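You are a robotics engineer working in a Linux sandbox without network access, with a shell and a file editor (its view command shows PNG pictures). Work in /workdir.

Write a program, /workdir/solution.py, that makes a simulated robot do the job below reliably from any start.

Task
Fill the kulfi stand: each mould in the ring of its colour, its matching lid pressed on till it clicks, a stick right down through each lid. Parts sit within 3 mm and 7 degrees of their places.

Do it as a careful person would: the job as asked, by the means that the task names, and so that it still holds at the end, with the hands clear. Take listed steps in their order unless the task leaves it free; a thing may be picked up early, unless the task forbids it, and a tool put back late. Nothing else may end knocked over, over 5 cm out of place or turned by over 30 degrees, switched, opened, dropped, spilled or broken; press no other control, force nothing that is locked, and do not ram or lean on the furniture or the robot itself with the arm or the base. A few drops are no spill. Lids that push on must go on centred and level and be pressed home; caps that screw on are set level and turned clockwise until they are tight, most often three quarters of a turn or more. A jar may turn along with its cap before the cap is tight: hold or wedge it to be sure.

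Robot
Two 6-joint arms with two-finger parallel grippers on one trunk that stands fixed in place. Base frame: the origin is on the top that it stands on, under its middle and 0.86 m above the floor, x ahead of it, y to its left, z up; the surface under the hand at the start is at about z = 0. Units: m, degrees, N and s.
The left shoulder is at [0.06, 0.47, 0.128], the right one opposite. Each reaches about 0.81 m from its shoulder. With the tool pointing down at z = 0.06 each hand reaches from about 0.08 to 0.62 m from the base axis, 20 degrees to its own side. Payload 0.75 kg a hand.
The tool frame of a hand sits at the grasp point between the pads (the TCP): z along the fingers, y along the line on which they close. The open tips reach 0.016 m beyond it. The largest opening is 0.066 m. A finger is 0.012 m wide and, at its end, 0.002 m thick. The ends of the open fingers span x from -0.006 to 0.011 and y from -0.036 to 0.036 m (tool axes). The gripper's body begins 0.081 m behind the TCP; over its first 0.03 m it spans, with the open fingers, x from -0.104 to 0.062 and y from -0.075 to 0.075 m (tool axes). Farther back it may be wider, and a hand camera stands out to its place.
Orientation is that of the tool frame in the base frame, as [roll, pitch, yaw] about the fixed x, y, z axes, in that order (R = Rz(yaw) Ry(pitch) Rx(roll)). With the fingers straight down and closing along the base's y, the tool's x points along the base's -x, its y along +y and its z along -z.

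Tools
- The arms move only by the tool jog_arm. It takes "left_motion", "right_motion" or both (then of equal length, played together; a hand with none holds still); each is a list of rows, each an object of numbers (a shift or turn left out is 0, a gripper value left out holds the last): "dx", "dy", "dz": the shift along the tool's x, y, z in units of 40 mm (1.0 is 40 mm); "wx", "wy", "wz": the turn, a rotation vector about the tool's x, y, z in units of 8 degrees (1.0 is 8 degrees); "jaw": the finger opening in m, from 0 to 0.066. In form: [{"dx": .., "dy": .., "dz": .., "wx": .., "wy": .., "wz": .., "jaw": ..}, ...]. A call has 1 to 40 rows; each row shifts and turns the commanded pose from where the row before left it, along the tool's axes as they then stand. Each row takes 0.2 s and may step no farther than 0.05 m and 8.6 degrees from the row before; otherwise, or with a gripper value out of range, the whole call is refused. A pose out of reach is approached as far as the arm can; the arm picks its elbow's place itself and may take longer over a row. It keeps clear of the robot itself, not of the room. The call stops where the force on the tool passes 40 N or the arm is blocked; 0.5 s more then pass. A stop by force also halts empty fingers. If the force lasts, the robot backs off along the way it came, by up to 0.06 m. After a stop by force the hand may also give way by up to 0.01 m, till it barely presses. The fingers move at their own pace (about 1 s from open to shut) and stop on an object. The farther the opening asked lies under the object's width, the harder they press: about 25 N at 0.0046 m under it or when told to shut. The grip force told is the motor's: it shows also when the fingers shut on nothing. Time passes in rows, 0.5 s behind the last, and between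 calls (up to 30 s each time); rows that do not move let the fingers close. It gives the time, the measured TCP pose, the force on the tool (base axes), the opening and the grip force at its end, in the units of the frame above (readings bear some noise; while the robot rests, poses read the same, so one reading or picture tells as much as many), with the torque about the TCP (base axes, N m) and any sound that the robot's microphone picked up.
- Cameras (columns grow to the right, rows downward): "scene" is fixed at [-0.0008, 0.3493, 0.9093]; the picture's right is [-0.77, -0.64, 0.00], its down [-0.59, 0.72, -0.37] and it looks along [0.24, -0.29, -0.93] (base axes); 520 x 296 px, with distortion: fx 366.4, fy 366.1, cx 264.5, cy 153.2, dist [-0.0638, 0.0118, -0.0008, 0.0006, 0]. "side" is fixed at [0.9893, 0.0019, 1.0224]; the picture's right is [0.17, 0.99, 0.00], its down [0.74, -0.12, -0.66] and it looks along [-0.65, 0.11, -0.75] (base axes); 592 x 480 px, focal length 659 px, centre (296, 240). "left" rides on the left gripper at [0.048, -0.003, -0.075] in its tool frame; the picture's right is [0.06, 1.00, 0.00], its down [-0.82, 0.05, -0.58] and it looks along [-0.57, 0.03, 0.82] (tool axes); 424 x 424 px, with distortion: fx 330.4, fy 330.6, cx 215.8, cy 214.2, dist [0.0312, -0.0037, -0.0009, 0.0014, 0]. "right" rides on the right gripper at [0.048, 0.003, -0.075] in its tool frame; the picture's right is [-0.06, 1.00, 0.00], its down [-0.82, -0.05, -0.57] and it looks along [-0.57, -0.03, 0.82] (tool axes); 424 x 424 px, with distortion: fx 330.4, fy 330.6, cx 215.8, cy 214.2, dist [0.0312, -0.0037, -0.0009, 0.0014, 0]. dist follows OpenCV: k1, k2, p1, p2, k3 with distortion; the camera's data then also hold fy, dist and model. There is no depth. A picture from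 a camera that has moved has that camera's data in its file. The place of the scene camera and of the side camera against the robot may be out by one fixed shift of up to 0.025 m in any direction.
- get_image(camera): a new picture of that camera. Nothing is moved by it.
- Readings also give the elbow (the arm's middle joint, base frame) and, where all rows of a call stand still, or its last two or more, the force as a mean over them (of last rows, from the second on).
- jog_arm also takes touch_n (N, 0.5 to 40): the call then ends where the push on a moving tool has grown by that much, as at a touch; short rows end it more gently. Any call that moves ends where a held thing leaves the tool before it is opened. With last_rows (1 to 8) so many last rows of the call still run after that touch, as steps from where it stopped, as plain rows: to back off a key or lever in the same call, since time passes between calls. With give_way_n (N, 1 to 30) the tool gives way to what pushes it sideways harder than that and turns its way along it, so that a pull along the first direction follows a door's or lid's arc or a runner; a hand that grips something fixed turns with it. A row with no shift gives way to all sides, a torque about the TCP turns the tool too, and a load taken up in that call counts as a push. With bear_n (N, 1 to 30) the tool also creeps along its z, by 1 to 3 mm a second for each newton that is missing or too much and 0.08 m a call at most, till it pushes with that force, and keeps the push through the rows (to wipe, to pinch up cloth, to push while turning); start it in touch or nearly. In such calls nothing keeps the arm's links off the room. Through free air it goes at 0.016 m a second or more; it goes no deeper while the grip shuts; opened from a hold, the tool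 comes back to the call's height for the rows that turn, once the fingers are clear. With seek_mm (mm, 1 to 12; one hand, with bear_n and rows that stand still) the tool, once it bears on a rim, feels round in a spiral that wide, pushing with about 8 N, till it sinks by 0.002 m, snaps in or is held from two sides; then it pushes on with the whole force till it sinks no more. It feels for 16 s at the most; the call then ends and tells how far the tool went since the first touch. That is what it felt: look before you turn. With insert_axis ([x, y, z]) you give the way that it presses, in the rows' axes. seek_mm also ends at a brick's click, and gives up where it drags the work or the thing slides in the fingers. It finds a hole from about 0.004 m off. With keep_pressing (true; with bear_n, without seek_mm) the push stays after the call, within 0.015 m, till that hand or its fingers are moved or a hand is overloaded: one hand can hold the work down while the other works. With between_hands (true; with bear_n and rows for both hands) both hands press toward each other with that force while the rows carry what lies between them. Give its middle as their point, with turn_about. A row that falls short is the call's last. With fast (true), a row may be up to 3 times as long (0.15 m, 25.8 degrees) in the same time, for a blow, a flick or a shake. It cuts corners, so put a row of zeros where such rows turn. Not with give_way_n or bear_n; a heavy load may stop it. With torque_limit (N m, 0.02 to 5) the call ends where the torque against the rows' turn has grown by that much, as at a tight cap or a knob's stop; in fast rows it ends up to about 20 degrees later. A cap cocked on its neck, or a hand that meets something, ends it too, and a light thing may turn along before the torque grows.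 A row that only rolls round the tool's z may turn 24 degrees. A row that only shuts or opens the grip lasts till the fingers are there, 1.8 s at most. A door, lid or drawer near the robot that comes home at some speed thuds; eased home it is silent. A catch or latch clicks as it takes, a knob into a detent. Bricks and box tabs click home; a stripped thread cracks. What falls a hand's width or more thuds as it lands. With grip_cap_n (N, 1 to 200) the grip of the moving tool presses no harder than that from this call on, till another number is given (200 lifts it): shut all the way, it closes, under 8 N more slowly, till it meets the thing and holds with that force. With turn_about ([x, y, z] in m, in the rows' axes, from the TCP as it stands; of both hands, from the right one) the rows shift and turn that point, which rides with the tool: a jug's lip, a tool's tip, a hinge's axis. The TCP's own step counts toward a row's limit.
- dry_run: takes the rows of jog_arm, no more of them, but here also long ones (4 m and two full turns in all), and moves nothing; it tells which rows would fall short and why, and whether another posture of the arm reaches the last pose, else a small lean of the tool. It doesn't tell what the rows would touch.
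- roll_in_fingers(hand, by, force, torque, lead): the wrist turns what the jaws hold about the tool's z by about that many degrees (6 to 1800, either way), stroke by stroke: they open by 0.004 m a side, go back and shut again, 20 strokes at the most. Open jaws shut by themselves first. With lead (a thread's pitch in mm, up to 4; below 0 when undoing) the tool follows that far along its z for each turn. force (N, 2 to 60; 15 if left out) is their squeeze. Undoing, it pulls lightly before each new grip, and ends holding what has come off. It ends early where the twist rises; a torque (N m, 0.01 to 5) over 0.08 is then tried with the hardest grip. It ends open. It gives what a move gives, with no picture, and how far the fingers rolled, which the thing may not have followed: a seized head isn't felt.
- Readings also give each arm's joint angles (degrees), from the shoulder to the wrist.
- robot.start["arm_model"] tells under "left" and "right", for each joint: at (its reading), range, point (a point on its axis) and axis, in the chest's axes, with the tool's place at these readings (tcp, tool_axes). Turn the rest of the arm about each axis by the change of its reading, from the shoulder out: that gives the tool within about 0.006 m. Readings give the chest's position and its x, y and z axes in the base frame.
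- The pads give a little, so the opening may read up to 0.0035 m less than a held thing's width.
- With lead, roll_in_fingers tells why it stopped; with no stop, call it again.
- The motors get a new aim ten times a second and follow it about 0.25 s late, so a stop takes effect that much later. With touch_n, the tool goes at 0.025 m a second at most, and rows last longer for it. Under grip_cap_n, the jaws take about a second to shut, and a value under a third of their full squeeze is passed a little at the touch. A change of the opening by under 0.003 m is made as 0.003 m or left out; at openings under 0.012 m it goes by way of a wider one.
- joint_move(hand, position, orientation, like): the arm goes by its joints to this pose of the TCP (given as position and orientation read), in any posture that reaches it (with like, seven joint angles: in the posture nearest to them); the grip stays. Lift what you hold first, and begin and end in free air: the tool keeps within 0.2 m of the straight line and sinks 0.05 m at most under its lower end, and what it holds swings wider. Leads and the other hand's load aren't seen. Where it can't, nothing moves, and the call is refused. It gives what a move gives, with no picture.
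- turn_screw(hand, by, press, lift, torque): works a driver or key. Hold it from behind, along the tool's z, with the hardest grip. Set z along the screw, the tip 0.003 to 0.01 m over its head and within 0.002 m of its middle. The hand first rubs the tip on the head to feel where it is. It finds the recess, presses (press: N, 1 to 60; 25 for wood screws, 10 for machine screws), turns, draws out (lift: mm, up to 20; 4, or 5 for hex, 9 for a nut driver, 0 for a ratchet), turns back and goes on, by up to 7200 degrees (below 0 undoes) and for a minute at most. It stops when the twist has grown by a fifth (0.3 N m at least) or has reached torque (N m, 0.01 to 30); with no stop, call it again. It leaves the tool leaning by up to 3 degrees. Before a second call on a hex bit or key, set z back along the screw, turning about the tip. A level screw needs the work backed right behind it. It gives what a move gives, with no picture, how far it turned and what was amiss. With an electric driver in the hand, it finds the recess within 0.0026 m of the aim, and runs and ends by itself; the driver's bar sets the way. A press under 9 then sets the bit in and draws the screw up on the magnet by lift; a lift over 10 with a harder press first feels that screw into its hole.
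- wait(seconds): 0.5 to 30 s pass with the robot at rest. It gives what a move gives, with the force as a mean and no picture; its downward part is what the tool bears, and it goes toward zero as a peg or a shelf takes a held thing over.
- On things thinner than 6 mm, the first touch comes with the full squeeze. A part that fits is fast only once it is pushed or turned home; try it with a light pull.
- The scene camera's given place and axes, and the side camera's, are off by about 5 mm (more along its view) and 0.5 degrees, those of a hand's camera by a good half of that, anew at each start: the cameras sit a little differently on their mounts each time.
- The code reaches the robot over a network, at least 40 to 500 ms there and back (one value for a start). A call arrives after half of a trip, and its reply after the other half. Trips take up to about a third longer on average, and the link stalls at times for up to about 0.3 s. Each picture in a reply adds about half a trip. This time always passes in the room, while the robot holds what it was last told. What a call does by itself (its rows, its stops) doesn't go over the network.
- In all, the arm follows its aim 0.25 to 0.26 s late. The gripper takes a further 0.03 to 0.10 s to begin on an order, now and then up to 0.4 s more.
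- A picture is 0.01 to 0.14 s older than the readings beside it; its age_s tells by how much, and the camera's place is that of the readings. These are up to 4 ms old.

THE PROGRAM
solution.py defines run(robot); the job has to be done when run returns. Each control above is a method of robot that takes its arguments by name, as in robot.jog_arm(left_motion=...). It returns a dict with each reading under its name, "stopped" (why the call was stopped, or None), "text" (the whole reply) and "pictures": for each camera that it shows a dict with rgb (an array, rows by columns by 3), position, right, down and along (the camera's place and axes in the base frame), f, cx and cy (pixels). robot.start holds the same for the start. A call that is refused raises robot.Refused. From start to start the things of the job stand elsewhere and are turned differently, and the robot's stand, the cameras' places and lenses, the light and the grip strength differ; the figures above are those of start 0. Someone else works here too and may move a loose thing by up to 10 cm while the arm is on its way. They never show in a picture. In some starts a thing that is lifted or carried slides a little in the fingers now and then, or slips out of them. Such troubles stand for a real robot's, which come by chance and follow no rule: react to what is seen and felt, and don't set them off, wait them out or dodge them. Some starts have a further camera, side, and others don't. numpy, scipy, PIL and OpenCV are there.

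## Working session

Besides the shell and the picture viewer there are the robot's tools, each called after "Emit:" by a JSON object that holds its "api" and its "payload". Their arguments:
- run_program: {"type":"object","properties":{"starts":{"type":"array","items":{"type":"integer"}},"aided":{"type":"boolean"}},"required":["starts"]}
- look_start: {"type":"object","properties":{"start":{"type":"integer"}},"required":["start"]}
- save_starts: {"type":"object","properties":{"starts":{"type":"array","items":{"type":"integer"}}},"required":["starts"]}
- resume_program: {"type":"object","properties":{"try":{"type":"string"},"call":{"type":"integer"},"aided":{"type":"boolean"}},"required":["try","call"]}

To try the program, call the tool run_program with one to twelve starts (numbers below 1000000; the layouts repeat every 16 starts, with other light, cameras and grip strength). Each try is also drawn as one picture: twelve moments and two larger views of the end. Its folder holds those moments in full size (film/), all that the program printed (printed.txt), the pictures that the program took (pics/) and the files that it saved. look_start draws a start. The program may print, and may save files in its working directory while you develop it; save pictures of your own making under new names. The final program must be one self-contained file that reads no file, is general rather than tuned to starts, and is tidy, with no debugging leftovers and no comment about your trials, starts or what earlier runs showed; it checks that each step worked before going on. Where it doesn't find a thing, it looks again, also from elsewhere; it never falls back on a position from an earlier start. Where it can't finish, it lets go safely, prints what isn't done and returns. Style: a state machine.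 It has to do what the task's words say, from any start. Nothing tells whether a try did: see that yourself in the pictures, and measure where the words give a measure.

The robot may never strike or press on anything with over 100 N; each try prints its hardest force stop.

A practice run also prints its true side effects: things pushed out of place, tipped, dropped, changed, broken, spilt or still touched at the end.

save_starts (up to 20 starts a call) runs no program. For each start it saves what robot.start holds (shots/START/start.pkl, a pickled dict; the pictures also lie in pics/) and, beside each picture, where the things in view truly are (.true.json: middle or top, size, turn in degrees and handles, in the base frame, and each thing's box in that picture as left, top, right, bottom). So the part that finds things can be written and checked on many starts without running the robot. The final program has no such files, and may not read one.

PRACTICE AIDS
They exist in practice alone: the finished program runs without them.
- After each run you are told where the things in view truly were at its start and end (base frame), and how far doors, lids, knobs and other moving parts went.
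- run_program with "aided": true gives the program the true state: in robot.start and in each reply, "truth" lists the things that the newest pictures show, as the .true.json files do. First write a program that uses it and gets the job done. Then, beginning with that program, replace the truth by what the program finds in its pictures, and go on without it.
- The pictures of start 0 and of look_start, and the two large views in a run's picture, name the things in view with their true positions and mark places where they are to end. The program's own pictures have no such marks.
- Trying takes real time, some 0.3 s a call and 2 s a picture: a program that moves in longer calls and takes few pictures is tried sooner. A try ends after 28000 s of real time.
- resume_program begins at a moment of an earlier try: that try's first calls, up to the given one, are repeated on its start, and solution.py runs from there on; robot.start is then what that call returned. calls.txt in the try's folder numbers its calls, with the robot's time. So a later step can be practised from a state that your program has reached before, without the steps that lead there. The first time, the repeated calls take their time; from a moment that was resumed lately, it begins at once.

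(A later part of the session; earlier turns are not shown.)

View /tmp/m.png

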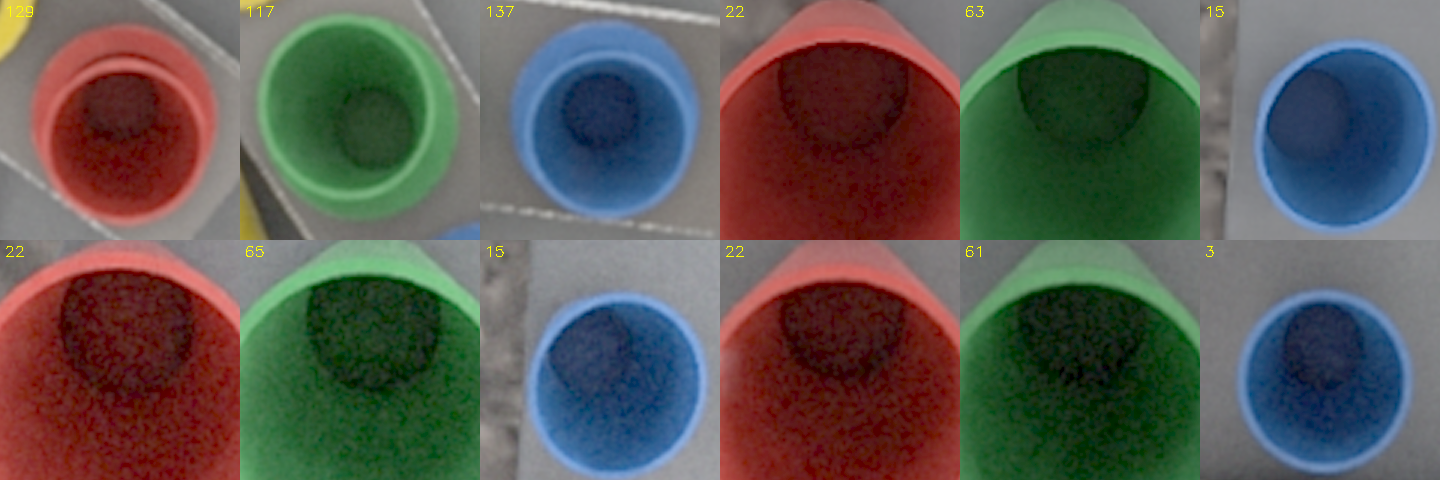

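```bash
cd /workdir && cat build.sh && wc -l src/*.py dev/hooks.py && cat src/a_base.py
```

```text
#!/bin/sh
# build.sh [dev]  -> solution.py
cd /workdir && python3 - "$1" <<'P'
import sys,glob
text="\n\n\n".join(open(f).read().strip("\n") for f in sorted(glob.glob("src/*.py")))+"\n"
if sys.argv[1]=="dev": text+=open("dev/hooks.py").read()
open("solution.py","w").write(text); compile(text,"solution.py","exec"); print(len(text.splitlines()),"lines")
P
  231 src/a_base.py
  349 src/b_vision.py
  234 src/c_hand.py
  235 src/d_plan.py
  388 src/e_job.py
   84 dev/hooks.py
 1521 total
"""Fill the kulfi stand: moulds into their rings, lids pressed on, sticks through the lids.

One arm does the job. It first calibrates itself and its hand camera on the stand's rings; then a
state machine takes part after part: look, grip, see how it is held, put in place, look again.
Lengths are in metres; headings and leans are in degrees, joint angles in radians.
"""
from collections import Counter
from dataclasses import dataclass, replace
from enum import Enum, auto

import cv2
import numpy as np
from scipy.ndimage import map_coordinates
from scipy.optimize import least_squares
from scipy.spatial.transform import Rotation

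# ---------------------------------------------------------------------------------------- parts

COLOURS = ("blue", "green", "yellow", "red")
BOARD_TOP = 0.008
RING_TOP, RING_DEPTH, RING_OUTER, RING_INNER, RING_PITCH = 0.055, 0.0054, 0.028, 0.0194, 0.068
MOULD_HEIGHT, MOULD_FOOT, MOULD_MOUTH = 0.075, 0.0152, 0.02205
LID_RADIUS, LID_DISC, LID_HEIGHT, BOSS_RADIUS = 0.02535, 0.0113, 0.023, 0.0075
BORE_RADIUS, BORE_TOP = 0.00265, 0.0209
SHAFT_RADIUS, SHAFT_LENGTH, KNOB_RADIUS, STICK_LENGTH = 0.0025, 0.079, 0.007, 0.108
STAND_SIZE = np.array([0.284, 0.068, RING_TOP])
MOULD_DEPTH, LID_DEPTH, STICK_DEPTH = 0.0375, 0.009, 0.0805     # how far each goes into or over what takes it
HOLDER_DEPTH = 0.04                                             # how deep the sticks stand in their holder

# Each shape is a list of convex pieces, each given by (radius, height) along the axis.
SHAPES = {
    "mould": [[(MOULD_FOOT, 0.0), (MOULD_MOUTH, MOULD_HEIGHT)]],
    "lid": [[(LID_RADIUS, 0.0), (LID_RADIUS, LID_DISC)], [(BOSS_RADIUS, LID_DISC), (BOSS_RADIUS, LID_HEIGHT)]],
    "stick": [[(SHAFT_RADIUS, 0.0), (SHAFT_RADIUS, SHAFT_LENGTH)],
              [(0.004, SHAFT_LENGTH), (KNOB_RADIUS, 0.083), (KNOB_RADIUS, 0.104), (0.004, STICK_LENGTH)]],
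    "ring": [[(RING_OUTER, 0.0)]],
}

# Hue, its tolerance (degrees) and the least saturation of each material.
HUES = {"red": (2, 12, 0.5), "yellow": (48, 8, 0.55), "green": (127, 22, 0.38), "blue": (219, 13, 0.38),
        "wood": (35, 10, 0.28)}

UP = np.array([0.0, 0.0, 1.0])


# ------------------------------------------------------------------------------------- geometry

def unit(v):
    return np.asarray(v, float) / np.linalg.norm(v)


def rot_x(a):
    c, s = np.cos(a), np.sin(a)
    return np.array([[1, 0, 0], [0, c, -s], [0, s, c]])


def rot_y(a):
    c, s = np.cos(a), np.sin(a)
    return np.array([[c, 0, s], [0, 1, 0], [-s, 0, c]])


def rot_z(a):
    c, s = np.cos(a), np.sin(a)
    return np.array([[c, -s, 0], [s, c, 0], [0, 0, 1]])


def from_rotvec(w):
    return cv2.Rodrigues(np.asarray(w, float))[0]


def to_rotvec(R):
    return Rotation.from_matrix(R).as_rotvec()


def angle_between(a, b):
    return np.degrees(np.arccos(np.clip(unit(a) @ unit(b), -1, 1)))


def turn_onto(a, b):
    """The least rotation that takes direction a onto direction b."""
    normal = np.cross(a, b)
    return from_rotvec(normal / max(np.linalg.norm(normal), 1e-12) * np.radians(angle_between(a, b)))


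def wrap(degrees):
    return (degrees + 180) % 360 - 180


def heading_of(v):
    return np.degrees(np.arctan2(v[1], v[0]))


def toward(heading):
    return np.array([np.cos(np.radians(heading)), np.sin(np.radians(heading)), 0.0])


def flat_distance(a, b):
    return float(np.hypot(a[0] - b[0], a[1] - b[1]))


def aim(heading, lean=0.0):
    """Tool rotation with the fingers down, leaning toward a heading, and the jaws closing level."""
    return rot_z(np.radians(heading)) @ rot_y(-np.radians(lean)) @ np.diag([-1.0, 1.0, -1.0])


def frame_about(axis):
    """A rotation whose z is this axis and whose y is level."""
    return rot_z(np.arctan2(axis[1], axis[0])) @ rot_y(np.arctan2(np.hypot(axis[0], axis[1]), axis[2]))


def circle(radius, height, n=64):
    t = np.arange(n) * 2 * np.pi / n
    return np.column_stack([radius * np.cos(t), radius * np.sin(t), np.full(n, height)])


@dataclass
class Pose:
    p: np.ndarray
    R: np.ndarray

    def __matmul__(self, other):
        return Pose(self.p + self.R @ other.p, self.R @ other.R)

    def inverse(self):
        return Pose(-self.R.T @ self.p, self.R.T)

    def apply(self, points):
        return self.p + np.asarray(points) @ self.R.T

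    def shifted(self, shift):
        return Pose(self.p + shift, self.R)

    def blend(self, other, share):
        return Pose(self.p + share * (other.p - self.p), self.R @ from_rotvec(share * to_rotvec(self.R.T @ other.R)))


@dataclass(eq=False)
class Part:
    """A round thing: the middle of its foot, the direction of its axis, and how much of it is sunk from sight."""
    kind: str
    colour: str
    foot: np.ndarray
    axis: np.ndarray
    sunk: float = 0.0

    @property
    def name(self):
        return self.kind if self.colour == "wood" else f"{self.colour} {self.kind}"

    @property
    def height(self):
        return SHAPES[self.kind][-1][-1][1]

    @property
    def middle(self):
        return self.at(self.height / 2)

    @property
    def tilt(self):
        return angle_between(self.axis, UP)

    def at(self, height):
        return self.foot + height * self.axis

    def carried(self, pose):
        return replace(self, foot=pose.apply(self.foot), axis=pose.R @ self.axis)

    def shifted(self, shift):
        return replace(self, foot=self.foot + shift)

    def pieces(self, n=64):
        """Points on the rims of each convex piece, as far as it is not sunk."""
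        body, pieces = Pose(self.foot, frame_about(self.axis)), []
        for piece in SHAPES[self.kind]:
            radii, heights = np.transpose(piece)
            if heights[-1] >= self.sunk:
                rims = [circle(np.interp(h, heights, radii), h, n) for h in np.maximum(heights, self.sunk)]
                pieces.append(body.apply(np.vstack(rims)))
        return pieces

    @property
    def bottom(self):
        return np.vstack(self.pieces(16))[:, 2].min()


# ----------------------------------------------------------------------------------- kinematics

UPPER_ARM, FOREARM, TOOL_LENGTH = np.array([0.06, 0.0, 0.3]), 0.3, 0.2
FLANGE = np.array([[0.0, 0.0, 1.0], [0.0, 1.0, 0.0], [-1.0, 0.0, 0.0]])
JOINT_LOW = np.radians([-172, -101, 12, -170, -102, -170])
JOINT_HIGH = np.radians([172, 68, 175, 170, 123, 170])


class Chain:
    """One arm's six joints. The right arm is the mirror image of the left."""

    def __init__(self, side):
        self.sign = 1 if side == "left" else -1
        self.shoulder = np.array([0.06, 0.47 * self.sign, 0.128])

    def forward(self, q):
        upper = rot_z(-self.sign * q[0]) @ rot_y(q[1])
        fore = upper @ rot_y(q[2] - np.pi / 2)
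        hand = fore @ rot_x(-self.sign * q[3]) @ rot_y(q[4]) @ rot_x(-self.sign * q[5])
        return Pose(self.shoulder + upper @ UPPER_ARM + FOREARM * fore[:, 0] + TOOL_LENGTH * hand[:, 0], hand @ FLANGE)

    def inverse(self, pose, near=None):
        """Joint angles for a pose, nearest to `near` or else with the forearm least rolled; None if out of reach."""
        wrist = pose.p - TOOL_LENGTH * pose.R[:, 2] - self.shoulder
        span, upper = np.linalg.norm(wrist), np.linalg.norm(UPPER_ARM)
        if not 0.02 < span < upper + FOREARM:
            return None
        crook = np.arctan2(UPPER_ARM[0], UPPER_ARM[2])
        swing = np.arctan2(wrist[1], wrist[0])
        lift = (np.pi / 2 - crook - np.arcsin(wrist[2] / span)
                - np.arccos((upper ** 2 + span ** 2 - FOREARM ** 2) / (2 * upper * span)))
        elbow = np.pi + crook - np.arccos((upper ** 2 + FOREARM ** 2 - span ** 2) / (2 * upper * FOREARM))
        M = (rot_z(swing) @ rot_y(lift + elbow - np.pi / 2)).T @ pose.R @ FLANGE.T
        postures = [np.array([-self.sign * swing, lift, elbow, -self.sign * np.arctan2(s * M[1, 0], -s * M[2, 0]),
                              s * np.arccos(np.clip(M[0, 0], -1, 1)),
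                              -self.sign * np.arctan2(s * M[0, 1], s * M[0, 2])]) for s in (1, -1)]
        return min(postures, key=lambda q: abs(q[3]) if near is None else np.abs(q - near)[3:].sum())

    @staticmethod
    def allows(q):
        return q is not None and bool(np.all(q > JOINT_LOW) and np.all(q < JOINT_HIGH))

    def elbow(self, q):
        return self.shoulder + rot_z(-self.sign * q[0]) @ rot_y(q[1]) @ UPPER_ARM
```

```bash
cd /workdir && cat src/b_vision.py
```

```text
# --------------------------------------------------------------------------------------- vision

UNKNOWN = 2


def disc(radius):
    return cv2.getStructuringElement(cv2.MORPH_ELLIPSE, (2 * radius + 1,) * 2)


def grown(mask, radius):
    return cv2.dilate(mask.astype(np.uint8), disc(radius)) > 0


def draw_hulls(size, hulls):
    image = np.zeros(size, np.uint8)
    for pixels in hulls:
        cv2.fillConvexPoly(image, cv2.convexHull(np.int32(pixels * 8 + 0.5)), 1, shift=3)
    return image > 0


def camera_pose(picture):
    u, _, v = np.linalg.svd(np.column_stack([picture["right"], picture["down"], picture["along"]]))
    return Pose(np.array(picture["position"], float), u @ v)


class View:
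    """A picture with the place of its camera, and the pixels that the fingers hide."""

    def __init__(self, picture, camera):
        self.camera = camera
        self.rgb = np.asarray(picture["rgb"], np.float32)
        self.size = self.rgb.shape[:2]
        self.focal = np.array([picture["f"], picture.get("fy", picture["f"])])
        self.centre = np.array([picture["cx"], picture["cy"]])
        self.distortion = np.array(picture.get("dist", np.zeros(5)), float)
        self.hsv = cv2.cvtColor(cv2.GaussianBlur(self.rgb, (0, 0), 0.7) / 255, cv2.COLOR_RGB2HSV)
        self.hidden = np.zeros(self.size, bool)
        self.joints = None

    def chroma(self, colour):
        """A channel that is high on this colour, and near zero on grey and on the other colours."""
        r, g, b = np.moveaxis(self.rgb, 2, 0)
        measures = {"red": [r - g, r - b], "green": [g - r, g - b], "blue": [b - r, b - (r + g) / 2],
                    "yellow": [r - b, g - b], "wood": [r - b, 1.7 * (g - b), 2 * b - r / 2]}
        return np.maximum(np.min(measures[colour], axis=0), 0)

    def mask(self, colour):
        hue, tolerance, saturation = HUES[colour]
        return ((np.abs(wrap(self.hsv[..., 0] - hue)) < tolerance) & (self.hsv[..., 1] > saturation)
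                & (self.hsv[..., 1] * self.hsv[..., 2] > (0.13 if colour == "wood" else 0.05)) & ~self.hidden)

    def project(self, points):
        local = (np.asarray(points) - self.camera.p) @ self.camera.R
        depth = np.maximum(local[..., 2], 1e-3)
        x, y = local[..., 0] / depth, local[..., 1] / depth
        k1, k2, p1, p2, k3 = self.distortion
        r2 = np.minimum(x * x + y * y, 2.0)
        k = 1 + r2 * (k1 + r2 * (k2 + r2 * k3))
        skew = np.where(r2 < 2.0, 1.0, 0.0)
        bent = [x * k + skew * (2 * p1 * x * y + p2 * (r2 + 2 * x * x)),
                y * k + skew * (p1 * (r2 + 2 * y * y) + 2 * p2 * x * y)]
        return np.clip(np.stack(bent, -1) * self.focal + self.centre, -1e4, 1e4)

    def on_level(self, pixel, z):
        """Where the ray through a pixel meets the height z; None where it looks away."""
        matrix = np.array([[self.focal[0], 0, self.centre[0]], [0, self.focal[1], self.centre[1]], [0, 0, 1]])
        x, y = cv2.undistortPoints(np.array([[pixel]], float), matrix, self.distortion)[0, 0]
        ray = self.camera.R @ [x, y, 1]
        return self.camera.p + ray * (z - self.camera.p[2]) / ray[2] if ray[2] < -0.1 else None

    def sample(self, image, pixels, outside=0.0):
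        return map_coordinates(np.asarray(image, np.float32), [pixels[..., 1], pixels[..., 0]], order=1, cval=outside)

    def shows(self, pixels):
        return self.sample(self.hidden, pixels, 1.0) < 0.01

    def silhouette(self, pieces, grow):
        ahead = [points for points in pieces if ((points - self.camera.p) @ self.camera.R[:, 2]).min() > 0.005]
        return grown(draw_hulls(self.size, [self.project(points) for points in ahead]), grow)

    def cover(self, parts, grow):
        return self.silhouette([piece for part in parts for piece in part.pieces(24)], grow)

    def labels(self, colour, known=()):
        """For each pixel: is it of this colour, is it background, or can nothing be told (UNKNOWN)?"""
        labels = self.mask(colour).astype(np.uint8)
        others = np.any([self.mask(other) for other in COLOURS if other != colour], axis=0) & (labels == 0)
        dark = (self.hsv[..., 2] < 0.13) & (labels == 0)
        labels[others | dark | self.hidden | self.cover(known, 2)] = UNKNOWN
        return labels

    def overlap(self, part, labels):
        """The share of a part that can be judged here, how much of that has its colour, and how much around it."""
        hulls = [self.project(points) for points in part.pieces(16)]
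        low, high = np.floor(np.vstack(hulls).min(0)) - 6, np.ceil(np.vstack(hulls).max(0)) + 6
        if np.any(high < 0) or np.any(low > self.size[::-1]) or np.any(high - low > 700):
            return 0.0, 0.0, 0.0
        patch = cv2.warpAffine(labels, np.column_stack([np.eye(2), -low]), np.int32(high - low).tolist(),
                               flags=cv2.INTER_NEAREST, borderValue=UNKNOWN)
        inside = draw_hulls(patch.shape, [hull - low for hull in hulls])
        within, around = patch[inside], patch[grown(inside, 4) & ~grown(inside, 1)]
        within, around = within[within != UNKNOWN], around[around != UNKNOWN]
        return len(within) / max(inside.sum(), 1), within.sum() / (len(within) + 1), around.sum() / (len(around) + 1)

    def outline(self, part):
        """Points along a part's outline in this picture, and their outward normals."""
        hulls, runs = [], []
        for points in part.pieces():
            pixels = self.project(points)
            order = cv2.convexHull(np.float32(pixels), returnPoints=False)[:, 0]
            order = np.append(order, order[0])
            steps = np.diff(pixels[order], axis=0)
            run = np.append(0, np.cumsum(np.linalg.norm(steps, axis=1) + 1e-9))
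            marks = np.linspace(0, run[-1], int(np.clip(run[-1] / 2, 4, 200)), endpoint=False)
            i = np.searchsorted(run, marks, "right") - 1
            share = ((marks - run[i]) / (run[i + 1] - run[i]))[:, None]
            normals = steps[i][:, ::-1] * [1, -1] / (run[i + 1] - run[i])[:, None]
            runs.append((points[order[i]] * (1 - share) + points[order[i + 1]] * share, normals))
            hulls.append(np.float32(pixels[order]))
        for k, (points, normals) in enumerate(runs):
            for hull in hulls[:k] + hulls[k + 1:]:
                free = [cv2.pointPolygonTest(hull, pixel, True) < -2 for pixel in self.project(points).tolist()]
                points, normals = points[free], normals[free]
            runs[k] = (points, normals)
        return np.vstack([run[0] for run in runs]), np.vstack([run[1] for run in runs])

    def bore(self, lid):
        """Points round the hole in a lid, and their inward normals; none where the hole cannot be made out."""
        rim = Pose(lid.foot, frame_about(lid.axis)).apply(circle(BORE_RADIUS, BORE_TOP, 24))
        pixels = self.project(rim)
        inward = pixels.mean(0) - pixels
        radii = np.linalg.norm(inward, axis=1)
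        plain = radii.min() > 3 and angle_between(lid.axis, self.camera.p - lid.foot) < 48
        return (rim, inward / radii[:, None]) if plain else (rim[:0], inward[:0])

    def edges(self, colour, pixels, normals, reach, shaded=True):
        """Where a colour ends along each normal, to a fraction of a pixel; if `shaded`, its shadows count with it."""
        along = np.arange(-reach - 5, reach + 5.1, 0.5)
        line = pixels[:, None] + normals[:, None] * along[:, None]
        across = (normals[:, ::-1] * [1, -1])[:, None]

        def drops(channel):
            profile = sum(self.sample(channel, line + k * across, np.nan) for k in (-1, 0, 1)) / 3
            return np.nan_to_num(profile[:, :-4] - profile[:, 4:], nan=-1e3)

        chroma, along = self.chroma(colour), along[2:-2]
        drop = drops(chroma)
        purity = drops(chroma / (self.rgb.max(2) + 25)) if shaded else drop
        rough = np.argmax(np.where(np.abs(along) <= reach, purity, -1e4), axis=1)
        best = np.argmax(np.where(np.abs(along - along[rough, None] + 0.5) <= 1, drop, -1e4), axis=1)
        window = np.clip(best[:, None] + np.arange(-3, 4), 0, len(along) - 1)
        near = np.take_along_axis(drop, window, 1)
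        weight = np.clip(near - near[:, 3:4] / 2, 1e-9, None)
        found = pixels + normals * ((weight * along[window]).sum(1) / weight.sum(1))[:, None]
        clear = (near[:, 3] > 7) & (near[:, 3] >= near[:, 2:5].max(1)) & (near.min(1) > -500)
        return found, clear & self.shows(found)


@dataclass
class Fit:
    """A part as measured: the share of its outline that was in view, and of that the share found."""
    part: Part
    seen: float
    quality: float


def fit_part(views, guess, shift, tilt, reaches=(8, 5, 3, 2), clutter=()):
    """Move a guessed part till its outline lies on the colour edges of the views.

    `shift` (x, y, z) and `tilt` (degrees) tell how far the guess may be out. `clutter` lists parts
    that hide this one or merge with it; their pixels are left out.
    """
    frame, pivot = frame_about(guess.axis), guess.middle
    spread = np.append(np.broadcast_to(shift, 3), np.radians([tilt, tilt]))
    covers = [view.cover(clutter, 3) for view in views]

    def motion(x):
        R = from_rotvec(frame[:, :2] @ (x[3:] * spread[3:]))
        return Pose(pivot + x[:3] * spread[:3] - R @ pivot, R)

    def misses(x, matches):
        moved = motion(x)
        return np.concatenate([((view.project(moved.apply(points)) - found) * normals).sum(1)
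                               for view, points, found, normals in matches])

    x = np.zeros(5)
    for reach in reaches:
        matches, total, visible = [], 0, 0
        part = guess.carried(motion(x))
        for view, cover in zip(views, covers):
            for outer in (True, False) if part.kind == "lid" else (True,):
                points, normals = view.outline(part) if outer else view.bore(part)
                pixels = view.project(points)
                shown = view.shows(pixels) & ~(outer & (view.sample(cover, pixels) > 0.01))
                found, clear = view.edges(part.colour, pixels, normals, reach, outer and part.kind != "stick")
                keep = shown & clear
                matches.append((view, motion(x).inverse().apply(points[keep]), found[keep], normals[keep]))
                total, visible = total + len(points), visible + shown.sum()
        if len(misses(x, matches)) < 10:
            return Fit(guess, visible / max(total, 1), 0.0)
        for _ in range(4):
            error = misses(x, matches)
            slope = np.column_stack([(misses(x + 1e-3 * e, matches) - error) / 1e-3 for e in np.eye(5)])
            weight = 0.3 / (1 + (error / (0.3 * reach)) ** 2)
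            x = x - np.linalg.solve(slope.T @ (slope * weight[:, None]) + np.eye(5), slope.T @ (weight * error) + x)
    return Fit(guess.carried(motion(x)), visible / total, float((np.abs(misses(x, matches)) < 1.2).sum() / visible))


def level_grid(centre, half, step):
    span = np.arange(-half, half + step / 2, step)
    x, y = np.meshgrid(span, span, indexing="ij")
    return centre + np.stack([x, y, np.zeros_like(x)], -1)


def find_ring(view, colour, centre, half):
    """The middle of the best empty ring of this colour around a place, or None."""
    step = 0.002
    grid = level_grid(np.array([centre[0], centre[1], RING_TOP]), half + 0.04, step)
    top_down = view.sample(view.mask(colour), view.project(grid))
    radius = np.linalg.norm(level_grid(np.zeros(3), 0.038, step), axis=-1)
    band = (radius > RING_INNER + 0.001) & (radius < RING_OUTER - 0.001)
    hole, around = radius < RING_INNER - 0.005, (radius > RING_OUTER + 0.003) & (radius < 0.038)
    kernel = band / band.sum() - hole / hole.sum() - around / around.sum()
    score = cv2.filter2D(top_down, -1, np.float32(kernel), borderType=cv2.BORDER_CONSTANT)
    best = np.unravel_index(np.argmax(score), score.shape)
    return grid[best] if score[best] > 0.45 else None


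@dataclass
class Stand:
    """The stand's middle at ring height, the heading of its row, and each colour's place in the row."""
    centre: np.ndarray
    heading: float
    slots: dict

    @property
    def pose(self):
        return Pose(self.centre, rot_z(np.radians(self.heading)))

    def local(self, colour):
        return np.array([self.slots[colour] * RING_PITCH, 0.0, 0.0])

    def ring(self, colour):
        return Part("ring", colour, self.pose.apply(self.local(colour)), UP)


def find_stand(view):
    """The stand, if the view shows its four rings in a row."""
    rings = [find_ring(view, colour, (0.35, 0.0), 0.65) for colour in COLOURS]
    if any(ring is None for ring in rings):
        return None
    centre = np.mean(rings, axis=0)
    row = unit(max((a - b for a in rings for b in rings), key=np.linalg.norm))
    places = np.argsort(np.argsort((rings - centre) @ row)) - 1.5
    stand = Stand(centre, heading_of(row), dict(zip(COLOURS, places)))
    even = all(flat_distance(stand.ring(colour).foot, ring) < 0.015 for colour, ring in zip(COLOURS, rings))
    return stand if even else None


def ring_marks(view, stand, colour, reach):
    """Edge points of an empty ring: where they lie on the stand, where in the picture, and their normals."""
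    marks = []
    for radius, outward in ((RING_OUTER, 1), (RING_INNER, -1)):
        radial = circle(1.0, 0.0, 40)
        points = stand.local(colour) + radius * radial
        if outward < 0:
            far_wall = ((stand.pose.inverse().apply(view.camera.p) - points) * radial).sum(1) < 0
            points[far_wall, 2] -= RING_DEPTH
        pixels = view.project(stand.pose.apply(points))
        tangents = view.project(stand.pose.apply(points + 1e-4 * np.cross(UP, radial))) - pixels
        normals = -outward * tangents[:, ::-1] * [1, -1] / (np.linalg.norm(tangents, axis=1)[:, None] + 1e-12)
        found, clear = view.edges(colour, pixels, normals, reach)
        marks.append(np.hstack([points, found, normals])[clear])
    return np.vstack(marks)


def attitudes(kind, colour):
    """The ways in which a loose part can come to rest, each standing on the origin."""
    slope, count = {"mould": (0.09, 12), "stick": (0.055, 24), "lid": (0.0, 0)}[kind]
    axes = [UP] + [unit(toward(360 * k / count) + slope * UP) for k in range(count)]
    parts = [Part(kind, colour, np.zeros(3), axis) for axis in axes]
    return [part.shifted(-part.bottom * UP) for part in parts]


class Search:
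    """Finds the loose parts of one colour that agree with all of several views."""

    def __init__(self, views, colour, known, area):
        self.views, self.colour, self.known, self.area = views, colour, list(known), area
        self.labels = [view.labels(colour, known) for view in views]

    def score(self, part):
        seen, filled, spilt = np.transpose([view.overlap(part, own) for view, own in zip(self.views, self.labels)])
        return float(seen @ (filled - 0.7 * spilt) / (seen.sum() + 0.4))

    def blobs(self, view, labels):
        """The middles of the patches that are about as large as a part, or as a stick's knob."""
        scale = view.focal[0] / (view.camera.p[2] * 1.15)
        least, most, necks = (0.008, 0.035, (0.004, 0.0055)) if self.colour == "wood" else (0.022, 0.085, (0.001,))
        middles = []
        for neck in necks:
            mask = cv2.morphologyEx(np.uint8(labels == 1), cv2.MORPH_OPEN, disc(max(1, round(neck * scale))))
            for contour in cv2.findContours(mask, cv2.RETR_EXTERNAL, cv2.CHAIN_APPROX_SIMPLE)[0]:
                moments = cv2.moments(cv2.convexHull(contour))
                if least < np.sqrt(moments["m00"]) / scale < most:
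                    middle = np.array([moments["m10"], moments["m01"]]) / moments["m00"]
                    middles += [] if any(np.linalg.norm(middle - other) < 4 for other in middles) else [middle]
        return middles

    def guesses(self, kind):
        """For each patch in each view, the resting places of such a part that would explain it best."""
        resting = attitudes(kind, self.colour)
        for view, labels in zip(self.views, self.labels):
            for pixel in self.blobs(view, labels):
                rated = []
                for part in resting:
                    mark = part.at({"mould": 0.042, "lid": 0.008, "stick": 0.094}[kind])
                    for level in (BOARD_TOP - 0.002, RING_TOP):
                        place = view.on_level(pixel, level + mark[2])
                        if place is not None and self.area.holds(place, level):
                            guess = part.shifted(place - mark)
                            guess.sunk = HOLDER_DEPTH * (kind == "stick" and part.tilt < 1)
                            seen, filled, spilt = view.overlap(guess, labels)
                            rated.append((np.sqrt(seen) * (filled - spilt) + (part.tilt < 1), guess))
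                yield from (guess for _, guess in sorted(rated, key=lambda pair: -pair[0])[:3])

    def find(self, kinds):
        """The best match among these kinds of part, which is then set aside; None if nothing matches."""
        best, best_merit = None, 0.0
        for kind in kinds:
            tried = []
            for guess in sorted(self.guesses(kind), key=self.score, reverse=True):
                if any(np.linalg.norm(guess.middle - other.middle) < 0.008 and angle_between(guess.axis, other.axis) < 10
                       for other in tried):
                    continue
                tried.append(guess)
                upright = kind == "stick" and guess.tilt < 1
                fit = fit_part(self.views, guess, (0.008, 0.008, 0.001 if upright else 0.004), 0.7 if upright else 12,
                               (12, 8, 5, 3, 2), self.known)
                score = self.score(fit.part)
                if min(score, fit.quality) > 0.45 and score + fit.quality > best_merit:
                    best, best_merit = fit.part, score + fit.quality
                if score + fit.quality > (1.25 if kind == "stick" else 1.6) or len(tried) == 6:
                    break
        if best is not None:
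            self.known.append(best)
            for view, labels in zip(self.views, self.labels):
                labels[view.cover([best], 3)] = UNKNOWN
        return best
```

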